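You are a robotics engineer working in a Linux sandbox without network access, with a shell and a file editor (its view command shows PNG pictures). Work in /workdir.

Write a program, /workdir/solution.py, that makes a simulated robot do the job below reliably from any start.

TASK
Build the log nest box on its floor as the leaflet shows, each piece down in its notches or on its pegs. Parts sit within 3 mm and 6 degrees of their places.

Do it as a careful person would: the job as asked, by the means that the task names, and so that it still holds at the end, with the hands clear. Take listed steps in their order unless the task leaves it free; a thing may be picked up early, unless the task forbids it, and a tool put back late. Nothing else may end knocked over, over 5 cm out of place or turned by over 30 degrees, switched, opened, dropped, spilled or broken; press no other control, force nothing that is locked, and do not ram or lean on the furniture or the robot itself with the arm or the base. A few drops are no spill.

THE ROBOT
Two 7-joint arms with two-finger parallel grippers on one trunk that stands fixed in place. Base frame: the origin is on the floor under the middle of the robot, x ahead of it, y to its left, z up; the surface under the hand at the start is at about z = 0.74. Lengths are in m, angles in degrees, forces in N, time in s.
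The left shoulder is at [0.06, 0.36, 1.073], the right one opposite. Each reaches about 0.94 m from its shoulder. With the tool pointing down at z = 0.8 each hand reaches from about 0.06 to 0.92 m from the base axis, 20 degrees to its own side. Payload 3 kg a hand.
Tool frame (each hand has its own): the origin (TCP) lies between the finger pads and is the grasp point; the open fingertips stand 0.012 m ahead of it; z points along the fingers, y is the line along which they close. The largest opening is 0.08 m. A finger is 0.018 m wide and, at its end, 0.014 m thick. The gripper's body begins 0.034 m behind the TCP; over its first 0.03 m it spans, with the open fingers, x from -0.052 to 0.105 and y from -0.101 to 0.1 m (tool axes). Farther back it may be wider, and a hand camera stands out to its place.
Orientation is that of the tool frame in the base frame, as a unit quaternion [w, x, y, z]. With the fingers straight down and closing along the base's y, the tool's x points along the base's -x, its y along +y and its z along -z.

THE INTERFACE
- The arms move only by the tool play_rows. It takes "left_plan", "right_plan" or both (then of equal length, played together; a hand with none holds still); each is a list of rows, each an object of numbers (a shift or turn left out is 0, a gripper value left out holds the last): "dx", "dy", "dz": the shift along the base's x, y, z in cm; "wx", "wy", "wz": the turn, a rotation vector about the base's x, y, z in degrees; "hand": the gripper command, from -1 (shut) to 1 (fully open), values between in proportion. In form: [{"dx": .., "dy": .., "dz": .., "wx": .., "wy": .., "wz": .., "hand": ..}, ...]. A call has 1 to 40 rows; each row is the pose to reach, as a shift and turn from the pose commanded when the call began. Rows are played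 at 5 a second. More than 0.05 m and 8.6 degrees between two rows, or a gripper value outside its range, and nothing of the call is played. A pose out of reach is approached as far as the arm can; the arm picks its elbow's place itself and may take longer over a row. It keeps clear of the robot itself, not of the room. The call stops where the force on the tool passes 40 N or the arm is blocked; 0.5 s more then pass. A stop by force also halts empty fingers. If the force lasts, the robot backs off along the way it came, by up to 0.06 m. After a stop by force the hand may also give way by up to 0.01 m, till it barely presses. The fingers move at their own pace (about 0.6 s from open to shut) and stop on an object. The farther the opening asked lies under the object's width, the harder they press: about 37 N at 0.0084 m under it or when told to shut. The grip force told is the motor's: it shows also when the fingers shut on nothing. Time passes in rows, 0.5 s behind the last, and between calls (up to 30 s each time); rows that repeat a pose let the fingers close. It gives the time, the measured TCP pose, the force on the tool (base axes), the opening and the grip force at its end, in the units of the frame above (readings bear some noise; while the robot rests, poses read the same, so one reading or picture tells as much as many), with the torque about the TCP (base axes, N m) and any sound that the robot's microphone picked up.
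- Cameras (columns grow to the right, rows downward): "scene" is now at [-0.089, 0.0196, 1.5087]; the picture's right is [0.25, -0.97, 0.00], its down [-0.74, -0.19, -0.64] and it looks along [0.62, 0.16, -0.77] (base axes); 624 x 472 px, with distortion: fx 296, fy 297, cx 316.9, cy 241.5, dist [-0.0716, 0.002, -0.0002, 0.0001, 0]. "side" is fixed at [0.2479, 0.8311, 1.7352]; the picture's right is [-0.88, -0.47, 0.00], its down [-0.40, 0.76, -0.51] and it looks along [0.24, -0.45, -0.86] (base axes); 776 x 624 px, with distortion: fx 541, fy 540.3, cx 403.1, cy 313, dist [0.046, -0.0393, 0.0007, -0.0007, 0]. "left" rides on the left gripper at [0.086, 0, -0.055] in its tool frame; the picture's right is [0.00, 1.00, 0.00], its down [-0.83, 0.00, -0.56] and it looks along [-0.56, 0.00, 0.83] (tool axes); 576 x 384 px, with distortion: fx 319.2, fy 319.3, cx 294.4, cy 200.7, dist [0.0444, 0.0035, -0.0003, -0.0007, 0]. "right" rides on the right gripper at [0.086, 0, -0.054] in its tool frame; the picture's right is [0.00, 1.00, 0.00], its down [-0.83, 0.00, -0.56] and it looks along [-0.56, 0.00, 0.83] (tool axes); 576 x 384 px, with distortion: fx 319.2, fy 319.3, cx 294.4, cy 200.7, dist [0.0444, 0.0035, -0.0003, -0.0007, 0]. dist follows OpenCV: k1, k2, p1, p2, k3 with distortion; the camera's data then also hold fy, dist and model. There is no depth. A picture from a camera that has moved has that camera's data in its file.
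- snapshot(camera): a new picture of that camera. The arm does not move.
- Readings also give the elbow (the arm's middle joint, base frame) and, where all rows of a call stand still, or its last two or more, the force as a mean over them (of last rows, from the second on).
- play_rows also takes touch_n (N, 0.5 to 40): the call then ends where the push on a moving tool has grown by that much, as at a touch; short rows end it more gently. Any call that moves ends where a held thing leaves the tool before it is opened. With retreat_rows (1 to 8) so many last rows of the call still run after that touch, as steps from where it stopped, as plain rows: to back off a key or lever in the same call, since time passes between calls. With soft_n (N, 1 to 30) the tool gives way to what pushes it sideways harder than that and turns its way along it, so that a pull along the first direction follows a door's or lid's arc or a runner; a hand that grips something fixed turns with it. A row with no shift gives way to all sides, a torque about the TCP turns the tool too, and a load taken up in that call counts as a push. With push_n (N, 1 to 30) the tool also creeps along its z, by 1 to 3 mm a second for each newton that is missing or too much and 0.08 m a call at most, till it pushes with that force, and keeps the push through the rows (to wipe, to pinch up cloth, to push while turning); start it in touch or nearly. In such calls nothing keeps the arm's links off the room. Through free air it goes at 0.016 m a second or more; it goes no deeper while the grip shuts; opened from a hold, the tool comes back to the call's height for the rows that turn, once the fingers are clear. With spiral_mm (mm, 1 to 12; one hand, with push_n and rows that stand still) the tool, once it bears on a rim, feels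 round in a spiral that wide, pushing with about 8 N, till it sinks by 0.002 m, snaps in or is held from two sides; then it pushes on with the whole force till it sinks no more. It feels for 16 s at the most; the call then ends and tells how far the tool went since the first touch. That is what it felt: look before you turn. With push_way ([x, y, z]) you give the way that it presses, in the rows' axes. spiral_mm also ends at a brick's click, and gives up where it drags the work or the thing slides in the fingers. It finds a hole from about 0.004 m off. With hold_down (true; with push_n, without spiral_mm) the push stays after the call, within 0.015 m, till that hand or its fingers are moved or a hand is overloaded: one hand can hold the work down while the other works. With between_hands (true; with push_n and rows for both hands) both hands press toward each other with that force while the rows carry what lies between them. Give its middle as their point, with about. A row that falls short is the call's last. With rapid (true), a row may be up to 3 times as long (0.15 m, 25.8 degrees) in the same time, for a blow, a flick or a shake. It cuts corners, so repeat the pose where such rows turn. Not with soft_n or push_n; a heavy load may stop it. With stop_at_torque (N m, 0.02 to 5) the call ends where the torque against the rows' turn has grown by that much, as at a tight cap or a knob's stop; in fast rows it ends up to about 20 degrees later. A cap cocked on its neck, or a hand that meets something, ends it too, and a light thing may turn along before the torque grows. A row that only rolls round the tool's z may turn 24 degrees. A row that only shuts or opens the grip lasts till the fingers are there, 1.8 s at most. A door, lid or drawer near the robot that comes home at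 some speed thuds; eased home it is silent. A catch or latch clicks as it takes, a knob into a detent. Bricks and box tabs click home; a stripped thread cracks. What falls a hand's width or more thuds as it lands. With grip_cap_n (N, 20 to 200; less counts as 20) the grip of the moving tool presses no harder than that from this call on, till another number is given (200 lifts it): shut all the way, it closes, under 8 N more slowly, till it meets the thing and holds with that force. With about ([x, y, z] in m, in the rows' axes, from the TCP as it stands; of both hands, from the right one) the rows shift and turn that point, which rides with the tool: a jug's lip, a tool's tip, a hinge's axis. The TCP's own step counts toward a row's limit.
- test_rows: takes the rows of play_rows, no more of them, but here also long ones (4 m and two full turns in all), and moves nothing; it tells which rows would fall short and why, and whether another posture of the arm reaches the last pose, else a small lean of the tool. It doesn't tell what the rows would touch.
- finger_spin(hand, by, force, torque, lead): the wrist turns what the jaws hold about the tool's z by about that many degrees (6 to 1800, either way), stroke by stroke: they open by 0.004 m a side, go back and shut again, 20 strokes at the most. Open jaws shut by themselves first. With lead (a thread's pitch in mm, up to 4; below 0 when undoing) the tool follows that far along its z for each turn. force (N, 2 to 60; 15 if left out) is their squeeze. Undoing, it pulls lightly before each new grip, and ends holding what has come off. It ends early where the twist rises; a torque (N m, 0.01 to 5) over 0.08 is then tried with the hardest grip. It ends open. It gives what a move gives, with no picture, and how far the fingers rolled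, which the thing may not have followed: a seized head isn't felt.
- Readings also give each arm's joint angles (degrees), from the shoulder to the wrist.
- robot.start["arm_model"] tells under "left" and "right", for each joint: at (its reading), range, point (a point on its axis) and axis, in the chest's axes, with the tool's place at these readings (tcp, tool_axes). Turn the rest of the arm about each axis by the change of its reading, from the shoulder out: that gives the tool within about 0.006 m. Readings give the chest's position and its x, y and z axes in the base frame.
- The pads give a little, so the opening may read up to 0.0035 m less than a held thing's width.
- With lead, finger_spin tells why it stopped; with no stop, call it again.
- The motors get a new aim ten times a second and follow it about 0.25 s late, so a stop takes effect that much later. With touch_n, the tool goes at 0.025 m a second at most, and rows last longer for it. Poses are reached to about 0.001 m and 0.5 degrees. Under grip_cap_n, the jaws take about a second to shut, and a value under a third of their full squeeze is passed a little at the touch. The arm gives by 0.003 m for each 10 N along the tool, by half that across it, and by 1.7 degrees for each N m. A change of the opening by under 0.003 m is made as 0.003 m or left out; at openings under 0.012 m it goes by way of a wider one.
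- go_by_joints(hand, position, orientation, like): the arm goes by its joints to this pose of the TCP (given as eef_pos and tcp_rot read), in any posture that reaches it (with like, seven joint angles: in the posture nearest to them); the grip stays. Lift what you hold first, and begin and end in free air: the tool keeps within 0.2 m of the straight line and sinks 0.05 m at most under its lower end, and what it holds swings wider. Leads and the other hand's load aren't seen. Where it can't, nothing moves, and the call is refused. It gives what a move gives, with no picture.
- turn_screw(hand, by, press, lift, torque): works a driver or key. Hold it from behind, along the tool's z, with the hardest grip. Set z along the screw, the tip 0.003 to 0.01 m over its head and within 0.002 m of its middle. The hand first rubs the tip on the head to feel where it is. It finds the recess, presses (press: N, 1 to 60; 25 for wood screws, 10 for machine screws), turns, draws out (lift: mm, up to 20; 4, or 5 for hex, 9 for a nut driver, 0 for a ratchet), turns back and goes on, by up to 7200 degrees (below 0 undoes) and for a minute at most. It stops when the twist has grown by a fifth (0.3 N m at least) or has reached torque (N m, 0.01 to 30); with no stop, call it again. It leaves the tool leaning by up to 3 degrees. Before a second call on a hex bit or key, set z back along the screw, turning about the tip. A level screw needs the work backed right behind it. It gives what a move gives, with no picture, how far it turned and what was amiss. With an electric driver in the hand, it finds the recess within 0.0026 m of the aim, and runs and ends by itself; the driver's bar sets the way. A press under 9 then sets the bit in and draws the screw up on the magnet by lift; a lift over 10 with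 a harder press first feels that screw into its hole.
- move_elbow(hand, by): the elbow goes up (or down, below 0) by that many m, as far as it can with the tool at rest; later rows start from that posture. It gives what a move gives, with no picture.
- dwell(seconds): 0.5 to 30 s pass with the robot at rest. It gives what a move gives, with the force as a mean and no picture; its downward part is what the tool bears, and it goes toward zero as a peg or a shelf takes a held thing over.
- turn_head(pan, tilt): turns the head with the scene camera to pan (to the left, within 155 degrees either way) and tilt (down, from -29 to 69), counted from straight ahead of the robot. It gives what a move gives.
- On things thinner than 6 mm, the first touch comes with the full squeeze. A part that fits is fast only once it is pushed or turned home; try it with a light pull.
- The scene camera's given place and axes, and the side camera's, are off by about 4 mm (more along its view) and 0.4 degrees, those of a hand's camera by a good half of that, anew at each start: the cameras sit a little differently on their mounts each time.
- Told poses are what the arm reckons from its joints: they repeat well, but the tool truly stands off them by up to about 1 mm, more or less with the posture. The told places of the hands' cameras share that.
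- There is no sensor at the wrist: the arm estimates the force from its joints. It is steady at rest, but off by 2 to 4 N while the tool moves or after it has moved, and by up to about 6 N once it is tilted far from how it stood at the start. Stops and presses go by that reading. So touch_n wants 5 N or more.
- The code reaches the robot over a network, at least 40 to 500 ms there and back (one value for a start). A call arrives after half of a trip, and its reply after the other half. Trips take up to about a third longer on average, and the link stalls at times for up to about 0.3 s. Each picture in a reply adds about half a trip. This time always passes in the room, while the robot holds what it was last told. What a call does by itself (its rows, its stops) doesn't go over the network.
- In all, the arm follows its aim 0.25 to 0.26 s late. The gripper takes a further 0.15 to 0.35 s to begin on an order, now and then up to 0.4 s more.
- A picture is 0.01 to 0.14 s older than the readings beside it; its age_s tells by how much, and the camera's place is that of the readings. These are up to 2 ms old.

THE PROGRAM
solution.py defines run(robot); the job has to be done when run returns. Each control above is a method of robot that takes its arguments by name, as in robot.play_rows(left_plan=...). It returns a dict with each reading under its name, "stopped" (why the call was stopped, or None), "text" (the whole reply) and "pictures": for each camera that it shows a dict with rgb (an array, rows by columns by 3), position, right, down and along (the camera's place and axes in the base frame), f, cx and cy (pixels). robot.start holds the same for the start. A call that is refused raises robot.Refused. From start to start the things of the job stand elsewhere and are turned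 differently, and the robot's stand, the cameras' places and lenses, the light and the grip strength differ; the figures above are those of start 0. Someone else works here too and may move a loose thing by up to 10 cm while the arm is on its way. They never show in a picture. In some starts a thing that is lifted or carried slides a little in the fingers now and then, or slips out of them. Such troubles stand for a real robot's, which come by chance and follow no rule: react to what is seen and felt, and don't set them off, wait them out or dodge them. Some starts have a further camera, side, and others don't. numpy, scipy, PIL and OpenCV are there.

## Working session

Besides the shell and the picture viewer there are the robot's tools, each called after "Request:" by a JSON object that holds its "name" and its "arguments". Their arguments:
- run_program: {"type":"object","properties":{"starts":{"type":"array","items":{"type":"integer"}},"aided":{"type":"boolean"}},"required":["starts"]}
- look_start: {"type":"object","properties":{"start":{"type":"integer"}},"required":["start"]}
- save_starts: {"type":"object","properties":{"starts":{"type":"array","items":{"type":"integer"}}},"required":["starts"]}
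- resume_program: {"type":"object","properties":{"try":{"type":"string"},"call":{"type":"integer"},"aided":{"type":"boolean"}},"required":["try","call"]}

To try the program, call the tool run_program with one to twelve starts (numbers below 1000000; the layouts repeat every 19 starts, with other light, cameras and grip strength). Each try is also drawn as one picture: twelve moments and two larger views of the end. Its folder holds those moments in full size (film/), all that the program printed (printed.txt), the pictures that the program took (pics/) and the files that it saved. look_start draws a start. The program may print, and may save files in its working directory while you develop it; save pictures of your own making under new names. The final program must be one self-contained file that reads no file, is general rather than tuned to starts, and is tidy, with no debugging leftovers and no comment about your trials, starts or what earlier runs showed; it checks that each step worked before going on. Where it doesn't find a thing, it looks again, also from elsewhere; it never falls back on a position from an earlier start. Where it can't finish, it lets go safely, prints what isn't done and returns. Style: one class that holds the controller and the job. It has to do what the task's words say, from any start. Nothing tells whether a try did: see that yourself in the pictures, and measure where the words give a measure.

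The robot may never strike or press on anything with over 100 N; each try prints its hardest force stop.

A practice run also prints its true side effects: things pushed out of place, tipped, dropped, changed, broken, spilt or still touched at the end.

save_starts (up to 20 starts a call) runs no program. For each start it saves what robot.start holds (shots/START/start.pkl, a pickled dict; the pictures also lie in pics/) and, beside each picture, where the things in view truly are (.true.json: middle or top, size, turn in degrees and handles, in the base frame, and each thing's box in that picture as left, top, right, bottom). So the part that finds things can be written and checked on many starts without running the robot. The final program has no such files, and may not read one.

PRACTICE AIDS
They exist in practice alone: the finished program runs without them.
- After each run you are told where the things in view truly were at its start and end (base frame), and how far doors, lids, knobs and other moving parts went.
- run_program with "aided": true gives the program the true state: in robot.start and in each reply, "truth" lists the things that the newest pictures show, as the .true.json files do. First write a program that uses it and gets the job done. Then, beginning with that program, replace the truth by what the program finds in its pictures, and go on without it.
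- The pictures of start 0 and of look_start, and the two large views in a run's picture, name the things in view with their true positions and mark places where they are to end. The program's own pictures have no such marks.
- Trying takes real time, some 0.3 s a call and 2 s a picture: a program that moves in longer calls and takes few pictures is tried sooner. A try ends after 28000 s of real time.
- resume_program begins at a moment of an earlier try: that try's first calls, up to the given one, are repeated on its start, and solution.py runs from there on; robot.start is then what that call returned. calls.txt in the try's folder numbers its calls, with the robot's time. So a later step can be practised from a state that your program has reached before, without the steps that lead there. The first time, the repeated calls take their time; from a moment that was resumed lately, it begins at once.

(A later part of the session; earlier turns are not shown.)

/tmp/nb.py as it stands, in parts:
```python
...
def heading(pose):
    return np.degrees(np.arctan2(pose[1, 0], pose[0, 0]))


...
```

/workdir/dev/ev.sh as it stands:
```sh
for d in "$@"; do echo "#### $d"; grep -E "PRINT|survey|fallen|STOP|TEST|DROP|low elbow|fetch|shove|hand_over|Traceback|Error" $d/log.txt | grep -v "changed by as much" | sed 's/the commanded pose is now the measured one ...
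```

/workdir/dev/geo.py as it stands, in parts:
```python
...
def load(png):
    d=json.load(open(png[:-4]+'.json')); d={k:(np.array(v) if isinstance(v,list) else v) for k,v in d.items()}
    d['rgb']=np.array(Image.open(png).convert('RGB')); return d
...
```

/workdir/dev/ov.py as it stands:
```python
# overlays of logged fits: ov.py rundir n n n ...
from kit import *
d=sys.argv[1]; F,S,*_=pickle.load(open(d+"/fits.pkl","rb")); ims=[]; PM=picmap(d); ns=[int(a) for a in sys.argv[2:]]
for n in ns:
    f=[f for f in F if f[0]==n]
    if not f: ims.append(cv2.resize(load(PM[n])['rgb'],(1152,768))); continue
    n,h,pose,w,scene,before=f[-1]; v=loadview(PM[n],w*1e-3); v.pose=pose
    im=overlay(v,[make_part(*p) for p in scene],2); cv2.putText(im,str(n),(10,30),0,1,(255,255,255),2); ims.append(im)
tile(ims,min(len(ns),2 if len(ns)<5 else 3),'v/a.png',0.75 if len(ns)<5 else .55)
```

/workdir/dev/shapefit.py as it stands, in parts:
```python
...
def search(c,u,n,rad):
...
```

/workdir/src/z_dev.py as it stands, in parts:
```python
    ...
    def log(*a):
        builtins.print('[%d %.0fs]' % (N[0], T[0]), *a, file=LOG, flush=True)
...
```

```bash
cd /workdir; cat > exp/spiral.py <<'E'
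import numpy as np
def run(robot):
    r = robot.start
    h = 'left' if r['left_width'] < 0.03 else 'right'
    print(h, r[h+'_eef_pos'], r[h+'_force'])
    o = robot.play_rows(**{h+'_plan': [{}, {}]}, push_n=9, spiral_mm=3, push_way=[0, 0, -1])
    print(o['text'][:900]); print(o['stopped'], o[h+'_eef_pos'], o[h+'_force'], o[h+'_width'], o['time']-r['time'])
    robot.snapshot(camera=h)
    o = robot.play_rows(**{h+'_plan': [{'hand': -0.1}]*2})
    o = robot.play_rows(**{h+'_plan': [{'dz': z} for z in (.3, .9, 1.8, 3.2, 5.2, 7.4, 9, 9)]})
    robot.snapshot(camera=h)
E
cp exp/spiral.py solution.py; grep -h -n "lower short" runs/034_start66/log.txt | tail -2; grep -h "lower short" runs/034_start69/log.txt | tail -2;  grep -h "lower short" runs/030_start49/log.txt | tail -4; grep -h "lower short" runs/027_start48/log.txt | tail -18 | cut -c1-60
```

```text
198:[359 838s]    lower short 12.85 dF [ 0.1 -0.6  0.9] w 0.02 err [ 0.5  0.1 12.9 -0.2  0.4 -0. ]
201:[362 844s]    lower short 0.78 dF [-1.7 -0.2  3.5] w 0.02 err [-0.4 -0.2  0.8 -0.   0.1  0.1]
[442 991s]    lower short 12.09 dF [-0.2 -0.8 -0.3] w 0.0198 err [ 0.4  0.6 12.1 -0.3  0.2  0.3]
[445 996s]    lower short 0.30 dF [0.8 1.3 0.5] w 0.0198 err [-0.1  0.3  0.3  0.1 -0.1  0.3]
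[393 933s]    lower short 13.52 dF [-1.6 -0.3  0.2] w 0.0198 err [-0.3  0.  13.5 -0.2 -0.2 -0.3]
[396 938s]    lower short 10.61 dF [1.2 0.9 1.4] w 0.0198 err [ 0.7  0.3 10.6 -0.  -0.4 -0.2]
[399 943s]    lower short 10.10 dF [ 0.2 -0.4  2.2] w 0.0198 err [ 0.9  0.4 10.1 -0.1 -0.2  0.3]
[402 949s]    lower short 0.56 dF [-0.1  0.3  2.3] w 0.0198 err [ 0.3 -0.4  0.6 -0.2 -0.1 -0.2]
[518 1114s]    lower short 16.20 dF [-0.5 -1.4  2. ] w 0.020
[521 1118s]    lower short 15.48 dF [ 0.2 -0.5  2. ] w 0.020
[524 1122s]    lower short 15.85 dF [-0.8 -0.4  1.1] w 0.020
[605 1300s]    lower short 10.72 dF [-0.2 -0.9  0.8] w 0.018
[608 1304s]    lower short 14.72 dF [ 1.1 -0.2  0.5] w 0.018
[611 1308s]    lower short 10.77 dF [ 0.8 -0.4  2. ] w 0.018
[617 1323s]    lower short 0.14 dF [ 2.   2.2 -0.1] w 0.0189
[662 1417s]    lower short 14.95 dF [-1.   0.4  0.4] w 0.018
[665 1421s]    lower short 12.10 dF [1.4 1.5 0. ] w 0.0186 e
[668 1425s]    lower short 13.06 dF [0.1 1.4 1.6] w 0.0186 e
[674 1440s]    lower short 1.43 dF [-1.6 -0.3  3.4] w 0.0186
[720 1538s]    lower short 14.64 dF [-0.1 -0.2  0.5] w 0.018
[723 1542s]    lower short 14.67 dF [-0.3 -0.3  1.6] w 0.018
[726 1546s]    lower short 14.54 dF [0.9 0.  1.4] w 0.0189 e
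[732 1562s]    lower short 0.21 dF [-0.4  0.3  1. ] w 0.0189
[777 1665s]    lower short 13.99 dF [-1.1  0.2  0.9] w 0.018
[780 1669s]    lower short 13.16 dF [-0.3  1.7  1.7] w 0.018
[783 1674s]    lower short 0.15 dF [ 0.1 -0.9  4.4] w 0.0189
```

Request:
{"name": "resume_program", "arguments": {"try": "034_start65", "call": 375}}

```text
start 65: the program ran to its end; ended at 756 s after 5 calls; force stops 0; side effects: none; picture: runs/035_start65/film.png
truly, at the start (base frame, m): nest box floor middle [0.597, 0.281, 0.755], turned -174.0 degrees; long notched log middle [0.425, 0.551, 0.751], turned -81.0 degrees; long notched log middle [0.497, 0.534, 0.751], turned -90.0 degrees; short notched log middle [0.425, 0.168, 0.751], turned 79.0 degrees; short notched log middle [0.531, 0.073, 0.751], turned -77.0 degrees; long notched log middle [0.535, 0.535, 0.751], turned -90.0 degrees; long notched log middle [0.628, 0.496, 0.751], turned -88.0 degrees; short notched log middle [0.715, -0.156, 0.751], turned -29.0 degrees; short notched log middle [0.592, 0.077, 0.751], turned -90.0 degrees; long notched log middle [0.754, 0.706, 0.751], turned 84.0 degrees; long notched log middle [0.696, 0.55, 0.751], turned -85.0 degrees; short notched log middle [0.637, 0.067, 0.751], turned -88.0 degrees; short notched log middle [0.707, 0.088, 0.751], turned -83.0 degrees; long notched log middle [0.605, 0.706, 0.751], turned -9.0 degrees; long notched log middle [0.876, 0.629, 0.751], turned 98.0 degrees; holed gable middle [0.531, -0.073, 0.771], turned -61.0 degrees
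truly, at the end (base frame, m): nest box floor middle [0.597, 0.281, 0.755], turned -174.0 degrees; long notched log middle [0.593, 0.328, 0.793], turned -174.0 degrees; long notched log middle [0.593, 0.328, 0.815], turned -174.0 degrees; short notched log middle [0.532, 0.273, 0.782], turned 96.0 degrees; short notched log middle [0.663, 0.288, 0.782], turned -84.0 degrees; long notched log middle [0.603, 0.233, 0.838], turned -174.0 degrees; long notched log middle [0.603, 0.233, 0.771], turned -174.0 degrees; short notched log middle [0.664, 0.287, 0.827], turned -84.0 degrees; short notched log middle [0.532, 0.274, 0.827], turned -84.0 degrees; long notched log middle [0.603, 0.233, 0.815], turned 6.0 degrees; long notched log middle [0.603, 0.233, 0.793], turned -174.0 degrees; short notched log middle [0.663, 0.287, 0.804], turned -84.0 degrees; short notched log middle [0.532, 0.273, 0.804], turned -84.0 degrees; long notched log middle [0.592, 0.328, 0.771], turned 6.0 degrees; long notched log middle [0.593, 0.328, 0.838], turned 6.0 degrees; holed gable middle [0.664, 0.287, 0.869], turned -174.0 degrees
left [0.5996, 0.2803, 0.9432] [-0.9, -0.6, 2.8]
time: 752.4
left_eef_pos: [0.5994, 0.2803, 0.931]
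left_tcp_rot: [-0.007, -0.06, 0.998, -0.006]
left_force: [-0.3, -1.2, 3.5]
left_mean force: [-2.18, -0.16, 8.35]
left_moment: [0.16, -0.19, 0.2]
left_width: 0.0198
left_gripper_force: 26.7
left_joint angles: [4.9, 10.8, 3.4, 127.0, 0.2, 42.8, 14.9]
left_elbow: [0.199, 0.343, 1.3679]
right_eef_pos: [0.3426, -0.6139, 1.0804]
right_tcp_rot: [-0.13, 0.356, 0.924, 0.051]
right_force: [-1.9, -0.7, 2.7]
right_mean force: [-1.9, -0.69, 2.67]
right_moment: [-0.02, -0.26, 0.0]
right_width: 0.08
right_gripper_force: 0.0
right_joint angles: [-25.9, -20.3, -14.7, 135.7, -4.2, 80.1, 4.3]
right_elbow: [0.019, -0.364, 1.397]
left joints allow a turn about the tool's z of: [230.0, -110.0]
the left tool went since the first touch: [-0.0003, -0.0001, -0.0118]
chest position: [0.0001, 0.0001, 1.0732]
chest axes: [[1.0, 0.0, 0.0], [0.0, 1.0, 0.0], [0.0, 0.0, 
stopped in row 2 (left hand): it sank and bears again, or is held from two sides; the commanded pose is now the measured one [0.5994, 0.2803, 0.931] [-0.3, -1.2, 3.5] 0.0198 3.199999999999932
```

```bash
cd /workdir; sed -i "s/print(o\['text'\]\[:900\]); /print([l for l in o['text'].splitlines() if 'first touch' in l]); /" exp/spiral.py; sed -i "s/h = 'left' if.*/h = 'left' if r['left_width'] < 0.03 else 'right'/" exp/spiral.py; cp exp/spiral.py solution.py
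```

```text
(no output)
```

Request:
{"name": "resume_program", "arguments": {"try": "027_start48", "call": 720}}

```text
start 48: the program ran to its end; ended at 1554 s after 5 calls; force stops 0; side effects: none; picture: runs/036_start48/film.png
truly, at the start (base frame, m): nest box floor middle [0.579, 0.116, 0.755], turned 177.0 degrees; long notched log middle [0.425, 0.164, 0.751], turned -85.0 degrees; long notched log middle [0.477, 0.32, 0.751], turned -86.0 degrees; short notched log middle [0.407, -0.132, 0.751], turned -90.0 degrees; short notched log middle [0.49, -0.129, 0.751], turned -85.0 degrees; long notched log middle [0.534, 0.323, 0.751], turned -85.0 degrees; long notched log middle [0.585, 0.335, 0.751], turned -90.0 degrees; short notched log middle [0.538, -0.069, 0.751], turned -91.0 degrees; short notched log middle [0.587, -0.099, 0.751], turned -90.0 degrees; long notched log middle [0.627, 0.372, 0.751], turned -89.0 degrees; long notched log middle [0.679, 0.365, 0.751], turned -96.0 degrees; short notched log middle [0.629, -0.129, 0.751], turned -91.0 degrees; short notched log middle [0.704, -0.152, 0.751], turned -92.0 degrees; long notched log middle [0.734, 0.304, 0.751], turned -88.0 degrees; long notched log middle [0.814, 0.354, 0.751], turned -104.0 degrees; holed gable middle [0.526, -0.361, 0.771], turned -169.0 degrees
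truly, at the end (base frame, m): nest box floor middle [0.579, 0.115, 0.755], turned 177.0 degrees; long notched log middle [0.582, 0.163, 0.771], turned -3.0 degrees; long notched log middle [0.576, 0.067, 0.771], turned -3.0 degrees; short notched log middle [0.645, 0.111, 0.782], turned -93.0 degrees; short notched log middle [0.645, 0.111, 0.804], turned -93.0 degrees; long notched log middle [0.582, 0.163, 0.793], turned -3.0 degrees; long notched log middle [0.582, 0.162, 0.838], turned -3.0 degrees; short notched log middle [0.514, 0.119, 0.782], turned -93.0 degrees; short notched log middle [0.645, 0.111, 0.827], turned -93.0 degrees; long notched log middle [0.577, 0.067, 0.815], turned 177.0 degrees; long notched log middle [0.582, 0.163, 0.815], turned 177.0 degrees; short notched log middle [0.514, 0.118, 0.827], turned -93.0 degrees; short notched log middle [0.514, 0.119, 0.804], turned -93.0 degrees; long notched log middle [0.577, 0.067, 0.793], turned -3.0 degrees; long notched log middle [0.577, 0.067, 0.838], turned 177.0 degrees; holed gable middle [0.646, 0.111, 0.869], turned -3.0 degrees
right [0.5785, 0.1029, 0.9463] [-1.6, -1.5, 0.5]
['the right tool went since the first touch: [0.0015, 0.0044, -0.0139]']
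stopped in row 2 (right hand): it sank and bears again, or is held from two sides; the commanded pose is now the measured one [0.5802, 0.1079, 0.9324] [-0.7, -1.9, 1.1] 0.0189 11.800000000000182
```

Request:
{"name": "resume_program", "arguments": {"try": "030_start49", "call": 393}}

```text
start 49: the program ran to its end; ended at 942 s after 5 calls; force stops 0; side effects: none; picture: runs/037_start49/film.png
truly, at the start (base frame, m): nest box floor middle [0.423, 0.147, 0.755], turned 92.0 degrees; long notched log middle [0.321, 0.393, 0.751], turned -92.0 degrees; long notched log middle [0.379, 0.401, 0.751], turned -84.0 degrees; short notched log middle [0.343, -0.06, 0.751], turned -90.0 degrees; short notched log middle [0.398, -0.077, 0.751], turned -90.0 degrees; long notched log middle [0.436, 0.423, 0.751], turned -84.0 degrees; long notched log middle [0.488, 0.396, 0.751], turned -93.0 degrees; short notched log middle [0.464, -0.074, 0.751], turned -89.0 degrees; short notched log middle [0.297, -0.032, 0.751], turned -92.0 degrees; long notched log middle [0.541, 0.401, 0.751], turned -92.0 degrees; long notched log middle [0.593, 0.414, 0.751], turned -89.0 degrees; short notched log middle [0.79, -0.111, 0.751], turned 84.0 degrees; short notched log middle [0.452, -0.369, 0.751], turned 55.0 degrees; long notched log middle [0.647, 0.402, 0.751], turned -99.0 degrees; long notched log middle [0.752, 0.491, 0.751], turned 90.0 degrees; holed gable middle [0.528, -0.137, 0.771], turned -180.0 degrees
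truly, at the end (base frame, m): nest box floor middle [0.423, 0.147, 0.755], turned 92.0 degrees; long notched log middle [0.375, 0.145, 0.815], turned -88.0 degrees; long notched log middle [0.472, 0.148, 0.838], turned -88.0 degrees; short notched log middle [0.425, 0.081, 0.804], turned -178.0 degrees; short notched log middle [0.426, 0.081, 0.782], turned 2.0 degrees; long notched log middle [0.471, 0.148, 0.771], turned -88.0 degrees; long notched log middle [0.375, 0.145, 0.771], turned 92.0 degrees; short notched log middle [0.421, 0.213, 0.782], turned 2.0 degrees; short notched log middle [0.421, 0.213, 0.804], turned 2.0 degrees; long notched log middle [0.471, 0.148, 0.793], turned 92.0 degrees; long notched log middle [0.375, 0.145, 0.793], turned -88.0 degrees; short notched log middle [0.426, 0.081, 0.827], turned 2.0 degrees; short notched log middle [0.422, 0.213, 0.827], turned 2.0 degrees; long notched log middle [0.471, 0.148, 0.815], turned 92.0 degrees; long notched log middle [0.376, 0.145, 0.838], turned 92.0 degrees; holed gable middle [0.422, 0.212, 0.869], turned -88.0 degrees
left [0.4246, 0.1447, 0.9531] [0.1, 0.1, 0.3]
['the left tool went since the first touch: [-0.0015, 0.0007, -0.0128]']
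stopped in row 2 (left hand): it sank and bears again, or is held from two sides; the commanded pose is now the measured one [0.4235, 0.1453, 0.94] [0.7, 1.5, -0.1] 0.0198 4.2000000000000455
```

```bash
cd /workdir; cat src/?_*.py > solution.py; bash dev/ev.sh runs/034_start75; grep -n "roof" runs/034_start75/log.txt | cut -c1-220
```

```text
#### runs/034_start75
[39 84s] survey house 0 [0.83 0.83 0.83 0.86] 21s
[60 131s] STOP left stopped in row 9 (left hand): the held thing left the tool; [0.5767, 0.25, 0.8453] [0.4, 0.8, -0.1] 0.0 {}
[60 131s] PRINT Piece 2: the long log left the fingers.
[89 168s] survey house 1 [0.76 0.82 0.83 0.83] 56s
[89 168s] fallen long log [591.1 337.3 768.6 0.4 1.3 31.4] askew 0.88
[91 201s] == step 2 fetch left long log [0.591 0.337] -> [0.744 0.596] cost 2.8 open 38 grip [-18. 0. 4.5 0. 0. 0. ] 1s
[148 316s] == step 5 fetch left roof [0.762 0.215] -> [0.792 0.62 ] cost 5.6 open 30 grip [-15. 0. 19.5 0. 0. 0. ] 1s
[215 456s] STOP right stopped in row 8 (right hand): the held thing left the tool; [0.5841, -0.281, 0.8466] [0.3, -2.2, -0.3] 0.0 {}
[215 456s] PRINT Piece 8: the short log left the fingers.
[247 497s] survey house 7 [0.76 0.83 0.85 0.87] 16s
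[247 497s] fallen short log [ 591.2 -191.4 750.8 89.9 4.8 4.8] lying 0.89
[248 497s] == step 8 hand_over right short log [ 0.591 -0.191] -> [0.46 0. ] cost 4.9 open 38 grip [-3.3 -6.1 0. 89.6 -9.4 -9.4] 0s
[337 710s] == step 12 shove right short log [ 0.808 -0.063] -> [ 0.812 -0.122] cost -28.3 open 0 grip [-20. -2.2 25.8 -22. -22. -88. ] 8s
[343 726s] PRINT Piece 12: the short log does not lie as expected.
[373 766s] survey house 11 [0.74 0.78 0.86 0.86] 22s
[374 766s] == step 12 fetch right gable [ 0.73 -0.267] -> [ 0.72 -0.34] cost 2.0 open 38 grip [ 0. 0. 51. 0. 0. 0.] 1s
[387 814s] == step 12 fetch right short log [ 0.812 -0.114] -> [ 0.6 -0.052] cost 10.9 open 38 grip [25.8 0. 7.4 0. 32. 0. ] 2s
[433 909s] == step 14 fetch left long log [0.871 0.444] -> [0.768 0.404] cost 18.9 open 32 grip [-18. -1.6 7.5 12. 0. 0. ] 1s
[445 936s] PRINT Piece 14: a roof is no longer where it was.
[474 974s] survey house 13 [0.76 0.84 0.85 0.86] 12s
[479 995s] PRINT Piece 14: a roof is no longer where it was.
[508 1034s] survey house 13 [0.85 0.86 0.87 0.87] 26s
[508 1034s] fallen roof [792.9 620.3 744.5 1.5 1.2 -0.1] askew 0.87
[510 1063s] == step 14 fetch left roof [0.793 0.62 ] -> [0.672 0.5 ] cost 3.1 open 30 grip [-15. 0. 19.5 0. 0. 0. ] 1s
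[647 1348s] PRINT The nest box is built.
3:[39 84s] survey from 0 house 0 {'gable': 2, 'long log': 8, 'short log': 6, 'ridge': 1, 'chimney': 1, 'roof': 2} [0.83 0.83 0.83 0.86] 21s
17:[89 168s] survey from 60 house 1 {'gable': 2, 'ridge': 1, 'long log': 7, 'short log': 6, 'chimney': 1, 'roof': 2} [0.76 0.82 0.83 0.83] 56s
51:[148 316s] == step 5 fetch left roof [0.762 0.215] -> [0.792 0.62 ] cost 5.6 open 30 grip [-15.    0.   19.5   0.    0.    0. ] 1s
52:[150 320s]    fit roof [ 1.3  0.1 -0.5 -0.   0.  -0.1] like 0.92 agr 0.94 amt 252 
53:[155 333s]    search roof [-1.  -0.6  0.1 -0.1 -0.2 -0.2] agr 0.90
56:[160 343s]    fit roof [ 2.8  0.1  0.5 -0.  -0.   0.2] like 0.66 agr 0.65 amt 254 
90:[247 497s] survey from 217 house 7 {'gable': 2, 'short log': 3, 'long log': 4, 'ridge': 1, 'roof': 2, 'chimney': 1} [0.76 0.83 0.85 0.87] 16s
142:[373 766s] survey from 343 house 11 {'gable': 2, 'long log': 2, 'short log': 1, 'ridge': 1, 'roof': 2, 'chimney': 1} [0.74 0.78 0.86 0.86] 22s
177:[445 936s] PRINT Piece 14: a roof is no longer where it was.
178:[474 974s] survey from 445 house 13 {'gable': 2, 'ridge': 1, 'long log': 1, 'roof': 2, 'chimney': 1} [0.76 0.84 0.85 0.86] 12s
182:[479 995s] PRINT Piece 14: a roof is no longer where it was.
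183:[508 1034s] survey from 479 house 13 {'gable': 2, 'long log': 1, 'ridge': 1, 'chimney': 1, 'roof': 2} [0.85 0.86 0.87 0.87] 26s
184:[508 1034s]    fallen roof [792.9 620.3 744.5   1.5   1.2  -0.1] askew 0.87
185:[510 1063s] == step 14 fetch left roof [0.793 0.62 ] -> [0.672 0.5  ] cost 3.1 open 30 grip [-15.    0.   19.5   0.    0.    0. ] 1s
186:[512 1066s]    fit roof [-0.4  0.7 -0.3  0.1 -0.2 -0. ] like 0.88 agr 0.93 amt 253 
187:[517 1076s]    search roof [-0.1  0.1  0.1  0.   0.3 -0.1] agr 0.93
189:[522 1085s]    fit roof [ 0.7 -0.5  0.4 -0.  -0.   0.2] like 0.95 agr 0.97 amt 253 
229:[592 1236s] == step 18 build_in left roof [0.673 0.5  ] -> [0.579 0.242] cost 6.0 open 30 grip [ 0.   0.  19.5  0.   0.   0. ] 1s
230:[594 1240s]    fit roof [-0.1  0.2 -0.  -0.  -0.   0. ] like 0.94 agr 0.96 amt 258 
231:[599 1250s]    search roof [-0.2 -0.4 -0.1  0.  -0.1 -0. ] agr 0.90
233:[601 1252s]    search roof [-0.6 -0.2  0.4 -0.   0.1  0.1] agr 0.90
237:[604 1256s]    search roof [-0.5 -0.7  0.6  0.1 -0.2 -0. ] agr 0.89
241:[608 1265s]    fit roof [-0.1  0.2  1.7 -0.  -0.  -0.2] like 0.89 agr 0.94 amt 253 
242:[609 1265s] == step 19 build_in left roof [0.67  0.704] -> [0.556 0.136] cost 6.2 open 30 grip [ 0.   0.  19.5  0.   0.   0. ] 0s
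243:[611 1268s]    fit roof [ 0.3  0.7  0.1 -0.  -0.   0. ] like 0.89 agr 0.94 amt 260 
244:[616 1282s]    search roof [ 0.4 -0.1  0.2  0.1 -0.3  0. ] agr 0.90
246:[618 1284s]    search roof [ 0.5 -0.7 -0.1 -0.2 -0.1 -0. ] agr 0.90
250:[622 1292s]    fit roof [ 0.1  0.4  0.8 -0.2  0.1  0.4] like 0.88 agr 0.93 amt 250 
```

```bash
cd /workdir; cat > dev/t40.py <<'E'
from kit import *
F,S,*_=pickle.load(open(sys.argv[1]+"/fits.pkl","rb")); last=None
for n,st in S:
    r=sorted((round(p[0,3],3),round(p[1,3],3),round(heading(p)%180)) for k,p in st['loose'] if k==sys.argv[2])
    r=[tuple(map(float,x)) for x in r]
    if r!=last: print(n,r)
    last=r
E
python dev/t40.py runs/034_start75 roof; sed -n 48,58p runs/034_start75/log.txt | cut -c1-200; python - <<'E'
import json,glob
for f in glob.glob('/workdir/shots/18/pics/*scene*.true.json')[:1]:
    d=json.load(open(f)); 
    print(type(d)); 
    for t in (d if isinstance(d,list) else d.get('things',[])):
        print(str(t)[:160])
E
```

```text
39 [(0.597, 0.704, 33.0), (0.762, 0.215, 91.0)]
160 [(0.597, 0.704, 33.0), (0.795, 0.62, 0.0)]
247 [(0.67, 0.704, 34.0), (0.794, 0.621, 180.0)]
373 [(0.67, 0.704, 34.0), (0.794, 0.62, 180.0)]
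474 [(0.67, 0.704, 34.0), (0.794, 0.621, 180.0)]
508 [(0.67, 0.704, 34.0), (0.793, 0.62, 180.0)]
522 [(0.67, 0.704, 34.0), (0.673, 0.5, 30.0)]
608 [(0.67, 0.704, 34.0)]
622 []
[143 304s]    lower short 1.08 dF [-0.4 -1.5  3.8] w 0.0213 err [ 0.3 -0.4  1.1  0.2 -0.   0. ]
[146 307s]    fit floor [-0.1  0.  -0.   0.  -0.   0.1] like 0.73 agr 0.83 amt 732 
[146 307s]    fit short log [ 0.2  0.1  0.2 -0.1  0.1  0.3] like 0.88 agr 0.89 amt 272 rolled 0.64
[148 316s] == step 5 fetch left roof [0.762 0.215] -> [0.792 0.62 ] cost 5.6 open 30 grip [-15.    0.   19.5   0.    0.    0. ] 1s
[150 320s]    fit roof [ 1.3  0.1 -0.5 -0.   0.  -0.1] like 0.92 agr 0.94 amt 252 
[155 333s]    search roof [-1.  -0.6  0.1 -0.1 -0.2 -0.2] agr 0.90
[157 339s] STOP left stopped in row 17 (left hand): the force on the tool changed by as much as was asked; the commanded pose now lies on the row's line, as far along as the tool got [0.7786, 0.6204, 
[157 339s]    lower short 4.43 dF [ 0.1 -2.7  0.7] w 0.0136 err [ 0.5 -0.   4.4  0.3  0.2 -0.1]
[160 343s]    fit roof [ 2.8  0.1  0.5 -0.  -0.   0.2] like 0.66 agr 0.65 amt 254 
[162 350s] UNWIND left [-20.4, -20.9, -19.7, 135.7, -5.9, 80.3, 5.7]
[163 350s] == step 5 build_in left long log [0.542 0.416] -> [0.577 0.236] cost 8.0 open 32 grip [-18.    0.    4.5   0.    0.    0. ] 2s
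<class 'dict'>
{'name': 'nest box floor', 'centre': [0.568, 0.19, 0.755], 'size': [0.21, 0.17, 0.031], 'yaw': 168.0, 'tilt': 0, 'foot_top_z': [0.74, 0.771], 'box': [250, 208, 
{'name': 'long notched log', 'centre': [0.435, 0.414, 0.751], 'size': [0.188, 0.022, 0.022], 'yaw': -95.0, 'tilt': 0, 'foot_top_z': [0.74, 0.762], 'box': [169, 
{'name': 'long notched log', 'centre': [0.494, 0.45, 0.751], 'size': [0.188, 0.022, 0.022], 'yaw': -89.0, 'tilt': 0, 'foot_top_z': [0.74, 0.762], 'box': [165, 2
{'name': 'short notched log', 'centre': [0.438, -0.011, 0.751], 'size': [0.152, 0.022, 0.022], 'yaw': -86.0, 'tilt': 0, 'foot_top_z': [0.74, 0.762], 'box': [331
{'name': 'short notched log', 'centre': [0.512, -0.016, 0.751], 'size': [0.152, 0.022, 0.022], 'yaw': -89.0, 'tilt': 0, 'foot_top_z': [0.74, 0.762], 'box': [337
{'name': 'long notched log', 'centre': [0.543, 0.416, 0.751], 'size': [0.188, 0.022, 0.022], 'yaw': -93.0, 'tilt': 0, 'foot_top_z': [0.74, 0.762], 'box': [184, 
{'name': 'long notched log', 'centre': [0.592, 0.416, 0.751], 'size': [0.188, 0.022, 0.022], 'yaw': -90.0, 'tilt': 0, 'foot_top_z': [0.74, 0.762], 'box': [190, 
{'name': 'short notched log', 'centre': [0.589, -0.279, 0.751], 'size': [0.152, 0.022, 0.022], 'yaw': 0.0, 'tilt': 0, 'foot_top_z': [0.74, 0.762], 'box': [457, 
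{'name': 'short notched log', 'centre': [0.809, -0.061, 0.751], 'size': [0.152, 0.022, 0.022], 'yaw': -87.0, 'tilt': 0, 'foot_top_z': [0.74, 0.762], 'box': [364
{'name': 'long notched log', 'centre': [0.64, 0.422, 0.751], 'size': [0.188, 0.022, 0.022], 'yaw': -86.0, 'tilt': 0, 'foot_top_z': [0.74, 0.762], 'box': [194, 2
{'name': 'long notched log', 'centre': [0.69, 0.427, 0.751], 'size': [0.188, 0.022, 0.022], 'yaw': -93.0, 'tilt': 0, 'foot_top_z': [0.74, 0.762], 'box': [200, 1
{'name': 'short notched log', 'centre': [0.629, -0.1, 0.751], 'size': [0.152, 0.022, 0.022], 'yaw': 86.0, 'tilt': 0, 'foot_top_z': [0.74, 0.762], 'box': [372, 2
{'name': 'short notched log', 'centre': [0.702, -0.03, 0.751], 'size': [0.152, 0.022, 0.022], 'yaw': -83.0, 'tilt': 0, 'foot_top_z': [0.74, 0.762], 'box': [350,
{'name': 'long notched log', 'centre': [0.74, 0.435, 0.751], 'size': [0.188, 0.022, 0.022], 'yaw': -90.0, 'tilt': 0, 'foot_top_z': [0.74, 0.762], 'box': [203, 1
{'name': 'long notched log', 'centre': [0.871, 0.445, 0.751], 'size': [0.188, 0.022, 0.022], 'yaw': 94.0, 'tilt': 0, 'foot_top_z': [0.74, 0.762], 'box': [214, 1
{'name': 'holed gable', 'centre': [0.523, -0.167, 0.771], 'size': [0.022, 0.152, 0.062], 'yaw': 128.0, 'tilt': 0, 'foot_top_z': [0.74, 0.802], 'box': [403, 248,
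```

```bash
cd /workdir; cat > dev/t41.py <<'E'
import sys,re,glob,collections
A=[]
for d in sys.argv[1:]:
    cur=None
    try: L=open(d+'/log.txt').read().splitlines()
    except: continue
    for l in L:
        m=re.search(r'== step (\d+) (\w+) (\w+) ([a-z ]+) \[',l)
        if m: cur=(m[2],m[4])
        if 'PRINT' in l and cur: cur=('putaway',cur[1])
        m=re.search(r'^\[(\d+).*lower short (-?[\d.]+)',l)
        if m and cur and cur[0]!='build_in': A.append((float(m[2]),d[5:],m[1],*cur))
A.sort(); print(len(A)); print([a[0] for a in A][::6]); [print(a) for a in A[-14:]]
E
python dev/t41.py runs/02* runs/03*
```

```text
54
[-0.27, 0.08, 0.25, 0.42, 0.6, 0.7, 0.92, 1.02, 1.44]
(0.96, '034_start68', '216', 'fetch', 'short log')
(1.0, '020_start42', '52', 'putaway', 'long log')
(1.02, '027_start70', '235', 'fetch', 'long log')
(1.05, '021_start37', '107', 'fetch', 'roof')
(1.07, '020_start42', '167', 'fetch', 'roof')
(1.28, '020_start43', '353', 'fetch', 'long log')
(1.36, '030_start57', '144', 'fetch', 'roof')
(1.43, '027_start48', '674', 'putaway', 'chimney')
(1.44, '020_start44', '105', 'fetch', 'roof')
(1.61, '020_start38', '107', 'fetch', 'roof')
(1.67, '030_start56', '242', 'fetch', 'short log')
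(4.02, '030_start60', '195', 'fetch', 'roof')
(4.43, '034_start75', '157', 'fetch', 'roof')
(5.23, '027_start70', '347', 'putaway', 'gable')
```

```bash
cd /workdir; grep -B5 -A8 "^\[195 " runs/030_start60/log.txt | cut -c1-200 | grep -v STOP; python dev/t40.py runs/030_start60 roof; bash dev/ev.sh runs/030_start60; cd dev; python ov.py ../runs/030_start60 193 198 2>&1 | tail -3
```

```text
[185 460s]    fit floor [ 0.1 -0.   0.3 -0.   0.1  0.2] like 0.57 agr 0.77 amt 734 
[185 460s]    fit long log [-0.6  0.   1.8 -0.7  0.6  0.4] like 0.79 agr 0.84 amt 259 rolled 0.56
[186 460s] == step 6 fetch left roof [0.775 0.198] -> [0.768 0.668] cost 4.3 open 30 grip [ 0.   0.  19.5  0.   0.   0. ] 1s
[188 465s]    fit roof [ 0.3  0.1 -0.5  0.  -0.   0. ] like 0.88 agr 0.93 amt 259 
[193 480s]    search roof [ 0.1  0.9 -3.7  0.1  0.2 -0.4] agr 0.95
[195 487s]    lower short 4.02 dF [ 0.3 -0.5  1. ] w 0.0132 err [-0.1  0.9  4.   0.2 -0.1  0.1]
[198 491s]    fit roof [ 0.3  1.2  0.3  0.  -0.   0.3] like 0.92 agr 0.96 amt 260 
[199 491s] == step 6 build_in left long log [0.757 0.426] -> [0.582 0.215] cost 7.0 open 38 grip [-18.    0.    4.5   0.    0.    0. ] 3s
[201 500s]    fit long log [-0.1  0.6 -0.  -0.   0.  -0.1] like 0.85 agr 0.88 amt 262 rolled 0.62
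[206 513s]    search long log [-1.2  0.7  0.2 -0.1 -0.2 -0.5] agr 0.65
[206 513s]    fit floor [ 0.3 -0.1  0.5 -0.   0.   0.1] like 0.34 agr 0.67 amt 564 
[208 516s]    search long log [-1.2  0.7  0.1 -0.2 -0.2 -0.4] agr 0.61
[208 516s]    fit floor [-0.1  0.1  0.3  0.  -0.  -0.1] like 0.10 agr 0.60 amt 317 
[209 521s]    lower short 0.29 dF [-0.8  0.4  0.6] w 0.0213 err [-0.2 -0.4  0.3 -0.2  0.1  0.1]
39 [(0.533, 0.794, 162.0), (0.775, 0.198, 96.0)]
198 [(0.533, 0.794, 162.0), (0.769, 0.669, 150.0)]
414 [(0.769, 0.669, 150.0)]
428 []
#### runs/030_start60
[39 103s] survey house 0 [0.83 0.86 0.87 0.87] 23s
[59 158s] STOP left stopped in row 8 (left hand): the held thing left the tool; [0.5826, 0.4727, 0.8453] [0.7, 0.4, -0.2] 0.0 {}
[59 158s] PRINT Piece 2: the long log left the fingers.
[90 210s] survey house 1 [0.84 0.85 0.86 0.87] 17s
[97 249s] STOP left stopped in row 8 (left hand): the held thing left the tool; [0.7543, 0.4085, 0.844] [0.5, 1.4, -0.6] 0.0 {}
[97 249s] PRINT Piece 2: the long log left the fingers.
[128 303s] survey house 1 [0.8 0.85 0.86 0.86] 19s
[186 460s] == step 6 fetch left roof [0.775 0.198] -> [0.768 0.668] cost 4.3 open 30 grip [ 0. 0. 19.5 0. 0. 0. ] 1s
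[454 1111s] PRINT The nest box is built.
    fp = builtins.open(filename, "w+b")
FileNotFoundError: [Errno 2] No such file or directory: 'v/a.png'
```

```bash
cd /workdir; cat > exp/squeeze.py <<'E'
import numpy as np
def run(robot):
    r = robot.start
    h = 'left' if r['left_width'] < 0.06 else 'right'
    print(h, r[h+'_eef_pos'], r[h+'_force'], r[h+'_width'])
    o = robot.play_rows(**{h+'_plan': [{'hand': -1}]*3})
    print(o['stopped'], o[h+'_eef_pos'], o[h+'_force'], o[h+'_width'], o[h+'_gripper_force'], o['time']-r['time'])
E
cp exp/squeeze.py solution.py
```

```text
(no output)
```

Request:
{"name": "resume_program", "arguments": {"try": "034_start67", "call": 351}}

```text
start 67: the program ran to its end; ended at 840 s after 1 calls; force stops 1, the hardest at 40 N; side effects: nest gable plain is still touched; picture: runs/038_start67/film.png
truly, at the start (base frame, m): nest box floor middle [0.579, 0.116, 0.755], turned 177.0 degrees; long notched log middle [0.425, 0.164, 0.751], turned -85.0 degrees; long notched log middle [0.477, 0.32, 0.751], turned -86.0 degrees; short notched log middle [0.407, -0.132, 0.751], turned -90.0 degrees; short notched log middle [0.49, -0.129, 0.751], turned -85.0 degrees; long notched log middle [0.534, 0.323, 0.751], turned -85.0 degrees; long notched log middle [0.585, 0.335, 0.751], turned -90.0 degrees; short notched log middle [0.538, -0.069, 0.751], turned -91.0 degrees; short notched log middle [0.587, -0.099, 0.751], turned -90.0 degrees; long notched log middle [0.627, 0.372, 0.751], turned -89.0 degrees; long notched log middle [0.679, 0.365, 0.751], turned -96.0 degrees; short notched log middle [0.629, -0.129, 0.751], turned -91.0 degrees; short notched log middle [0.704, -0.152, 0.751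], turned -92.0 degrees; long notched log middle [0.734, 0.304, 0.751], turned -88.0 degrees; long notched log middle [0.814, 0.354, 0.751], turned -104.0 degrees; holed gable middle [0.526, -0.361, 0.771], turned -169.0 degrees
truly, at the end (base frame, m): nest box floor middle [0.579, 0.116, 0.755], turned 177.0 degrees; long notched log middle [0.582, 0.164, 0.771], turned -3.0 degrees; long notched log middle [0.576, 0.068, 0.771], turned -3.0 degrees; short notched log middle [0.645, 0.112, 0.782], turned -93.0 degrees; short notched log middle [0.645, 0.113, 0.804], turned -93.0 degrees; long notched log middle [0.582, 0.164, 0.793], turned -3.0 degrees; long notched log middle [0.577, 0.068, 0.815], turned 177.0 degrees; short notched log middle [0.514, 0.119, 0.782], turned -93.0 degrees; short notched log middle [0.645, 0.113, 0.827], turned -93.0 degrees; long notched log middle [0.582, 0.164, 0.838], turned -3.0 degrees; long notched log middle [0.582, 0.164, 0.815], turned -3.0 degrees; short notched log middle [0.513, 0.12, 0.827], turned 87.0 degrees; short notched log middle [0.513, 0.119, 0.804], turned -93.0 degrees; long notched log middle [0.577, 0.068, 0.793], turned -3.0 degrees; long notched log middle [0.577, 0.069, 0.838], turned 177.0 degrees; holed gable middle [0.646, 0.113, 0.869], turned -3.0 degrees
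right [0.7903, -0.3653, 0.7908] [-0.5, 0.8, 0.3] 0.0379
stopped in row 2 (right hand): the force on the tool passed its limit at 40 N (the readings are from after the stop); the commanded pose is now the measured one [0.7901, -0.3653, 0.7912] [0.4, 1.1, 0.1] 0.0216 36.9 1.3999999999999773
```

Request:
{"name": "resume_program", "arguments": {"try": "021_start37", "call": 353}}

```text
start 37: the program ran to its end; ended at 776 s after 1 calls; force stops 1, the hardest at 40 N; side effects: none; picture: runs/039_start37/film.png
truly, at the start (base frame, m): nest box floor middle [0.568, 0.19, 0.755], turned 168.0 degrees; long notched log middle [0.435, 0.414, 0.751], turned -95.0 degrees; long notched log middle [0.494, 0.45, 0.751], turned -89.0 degrees; short notched log middle [0.438, -0.011, 0.751], turned -86.0 degrees; short notched log middle [0.512, -0.016, 0.751], turned -89.0 degrees; long notched log middle [0.543, 0.415, 0.751], turned -93.0 degrees; long notched log middle [0.593, 0.416, 0.751], turned -90.0 degrees; short notched log middle [0.589, -0.28, 0.751], turned 0.0 degrees; short notched log middle [0.809, -0.062, 0.751], turned -87.0 degrees; long notched log middle [0.64, 0.422, 0.751], turned -86.0 degrees; long notched log middle [0.69, 0.427, 0.751], turned -93.0 degrees; short notched log middle [0.629, -0.1, 0.751], turned 86.0 degrees; short notched log middle [0.702, -0.03, 0.751], turned -83.0 degrees; long notched log middle [0.74, 0.435, 0.751], turned -90.0 degrees; long notched log middle [0.871, 0.445, 0.751], turned 94.0 degrees; holed gable middle [0.523, -0.168, 0.771], turned 128.0 degrees
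truly, at the end (base frame, m): nest box floor middle [0.568, 0.19, 0.755], turned 168.0 degrees; long notched log middle [0.578, 0.237, 0.771], turned 168.0 degrees; long notched log middle [0.579, 0.237, 0.815], turned 168.0 degrees; short notched log middle [0.504, 0.204, 0.782], turned -102.0 degrees; short notched log middle [0.633, 0.176, 0.782], turned -102.0 degrees; long notched log middle [0.559, 0.143, 0.793], turned -12.0 degrees; long notched log middle [0.559, 0.143, 0.771], turned 168.0 degrees; short notched log middle [0.505, 0.204, 0.804], turned 78.0 degrees; short notched log middle [0.505, 0.204, 0.827], turned -102.0 degrees; long notched log middle [0.579, 0.237, 0.793], turned -12.0 degrees; long notched log middle [0.56, 0.143, 0.815], turned 168.0 degrees; short notched log middle [0.634, 0.176, 0.827], turned 78.0 degrees; short notched log middle [0.634, 0.176, 0.804], turned -102.0 degrees; long notched log middle [0.579, 0.237, 0.838], turned 168.0 degrees; long notched log middle [0.56, 0.143, 0.838], turned 168.0 degrees; holed gable middle [0.634, 0.177, 0.869], turned -11.0 degrees
right [0.6962, -0.2914, 0.7912] [1.3, -1.7, 0.3] 0.0375
stopped in row 1 (right hand): the force on the tool passed its limit at 40 N (the readings are from after the stop); the commanded pose is now the measured one [0.6964, -0.2911, 0.7917] [0.9, -1.7, 4.5] 0.0217 37.3 1.1000000000000227
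```

```bash
cd /workdir; cat > exp/squeeze.py <<'E'
import numpy as np
def run(robot):
    r = robot.start
    h = 'left' if r['left_width'] < 0.06 else 'right'
    o = robot.play_rows(**{h+'_plan': [{'hand': 25/40-1}]*2 + [{'hand': -1}]*3})
    print(o['stopped'], o[h+'_eef_pos'], o[h+'_force'], o[h+'_width'], o[h+'_gripper_force'], o['time']-r['time'])
E
cp exp/squeeze.py solution.py
```

```text
(no output)
```

Request:
{"name": "resume_program", "arguments": {"try": "034_start67", "call": 351}}

```text
start 67: the program ran to its end; ended at 841 s after 1 calls; force stops 0; side effects: nest gable plain is still touched; picture: runs/040_start67/film.png
truly, at the start (base frame, m): nest box floor middle [0.579, 0.116, 0.755], turned 177.0 degrees; long notched log middle [0.425, 0.164, 0.751], turned -85.0 degrees; long notched log middle [0.477, 0.32, 0.751], turned -86.0 degrees; short notched log middle [0.407, -0.132, 0.751], turned -90.0 degrees; short notched log middle [0.49, -0.129, 0.751], turned -85.0 degrees; long notched log middle [0.534, 0.323, 0.751], turned -85.0 degrees; long notched log middle [0.585, 0.335, 0.751], turned -90.0 degrees; short notched log middle [0.538, -0.069, 0.751], turned -91.0 degrees; short notched log middle [0.587, -0.099, 0.751], turned -90.0 degrees; long notched log middle [0.627, 0.372, 0.751], turned -89.0 degrees; long notched log middle [0.679, 0.365, 0.751], turned -96.0 degrees; short notched log middle [0.629, -0.129, 0.751], turned -91.0 degrees; short notched log middle [0.704, -0.152, 0.751], turned -92.0 degrees; long notched log middle [0.734, 0.304, 0.751], turned -88.0 degrees; long notched log middle [0.814, 0.354, 0.751], turned -104.0 degrees; holed gable middle [0.526, -0.361, 0.771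], turned -169.0 degrees
truly, at the end (base frame, m): nest box floor middle [0.579, 0.116, 0.755], turned 177.0 degrees; long notched log middle [0.582, 0.164, 0.771], turned -3.0 degrees; long notched log middle [0.576, 0.068, 0.771], turned -3.0 degrees; short notched log middle [0.645, 0.112, 0.782], turned -93.0 degrees; short notched log middle [0.645, 0.113, 0.804], turned -93.0 degrees; long notched log middle [0.582, 0.164, 0.793], turned -3.0 degrees; long notched log middle [0.577, 0.068, 0.815], turned 177.0 degrees; short notched log middle [0.514, 0.119, 0.782], turned -93.0 degrees; short notched log middle [0.645, 0.113, 0.827], turned -93.0 degrees; long notched log middle [0.582, 0.164, 0.838], turned -3.0 degrees; long notched log middle [0.582, 0.164, 0.815], turned -3.0 degrees; short notched log middle [0.513, 0.12, 0.827], turned 87.0 degrees; short notched log middle [0.513, 0.119, 0.804], turned -93.0 degrees; long notched log middle [0.577, 0.068, 0.793], turned -3.0 degrees; long notched log middle [0.577, 0.069, 0.838], turned 177.0 degrees; holed gable middle [0.646, 0.113, 0.869], turned -3.0 degrees
None [0.7902, -0.3655, 0.7908] [0.1, 0.9, -0.2] 0.0221 36.9 2.5
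```

Request:
{"name": "resume_program", "arguments": {"try": "021_start37", "call": 353}}

```text
start 37: the program ran to its end; ended at 777 s after 1 calls; force stops 0; side effects: nest gable plain is still touched; picture: runs/041_start37/film.png
truly, at the start (base frame, m): nest box floor middle [0.568, 0.19, 0.755], turned 168.0 degrees; long notched log middle [0.435, 0.414, 0.751], turned -95.0 degrees; long notched log middle [0.494, 0.45, 0.751], turned -89.0 degrees; short notched log middle [0.438, -0.011, 0.751], turned -86.0 degrees; short notched log middle [0.512, -0.016, 0.751], turned -89.0 degrees; long notched log middle [0.543, 0.415, 0.751], turned -93.0 degrees; long notched log middle [0.593, 0.416, 0.751], turned -90.0 degrees; short notched log middle [0.589, -0.28, 0.751], turned 0.0 degrees; short notched log middle [0.809, -0.062, 0.751], turned -87.0 degrees; long notched log middle [0.64, 0.422, 0.751], turned -86.0 degrees; long notched log middle [0.69, 0.427, 0.751], turned -93.0 degrees; short notched log middle [0.629, -0.1, 0.751], turned 86.0 degrees; short notched log middle [0.702, -0.03, 0.751], turned -83.0 degrees; long notched log middle [0.74, 0.435, 0.751], turned -90.0 degrees; long notched log middle [0.871, 0.445, 0.751], turned 94.0 degrees; holed gable middle [0.523, -0.168, 0.771], turned 128.0 degrees
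truly, at the end (base frame, m): nest box floor middle [0.568, 0.19, 0.755], turned 168.0 degrees; long notched log middle [0.578, 0.237, 0.771], turned 168.0 degrees; long notched log middle [0.579, 0.237, 0.815], turned 168.0 degrees; short notched log middle [0.504, 0.204, 0.782], turned -102.0 degrees; short notched log middle [0.633, 0.176, 0.782], turned -102.0 degrees; long notched log middle [0.559, 0.143, 0.793], turned -12.0 degrees; long notched log middle [0.559, 0.143, 0.771], turned 168.0 degrees; short notched log middle [0.505, 0.204, 0.804], turned 78.0 degrees; short notched log middle [0.505, 0.204, 0.827], turned -102.0 degrees; long notched log middle [0.579, 0.237, 0.793], turned -12.0 degrees; long notched log middle [0.56, 0.143, 0.815], turned 168.0 degrees; short notched log middle [0.634, 0.176, 0.827], turned 78.0 degrees; short notched log middle [0.634, 0.176, 0.804], turned -102.0 degrees; long notched log middle [0.579, 0.237, 0.838], turned 168.0 degrees; long notched log middle [0.56, 0.143, 0.838], turned 168.0 degrees; holed gable middle [0.634, 0.177, 0.869], turned -11.0 degrees
None [0.6962, -0.2914, 0.791] [1.4, -1.7, 0.2] 0.0221 37.3 1.8999999999999773
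```

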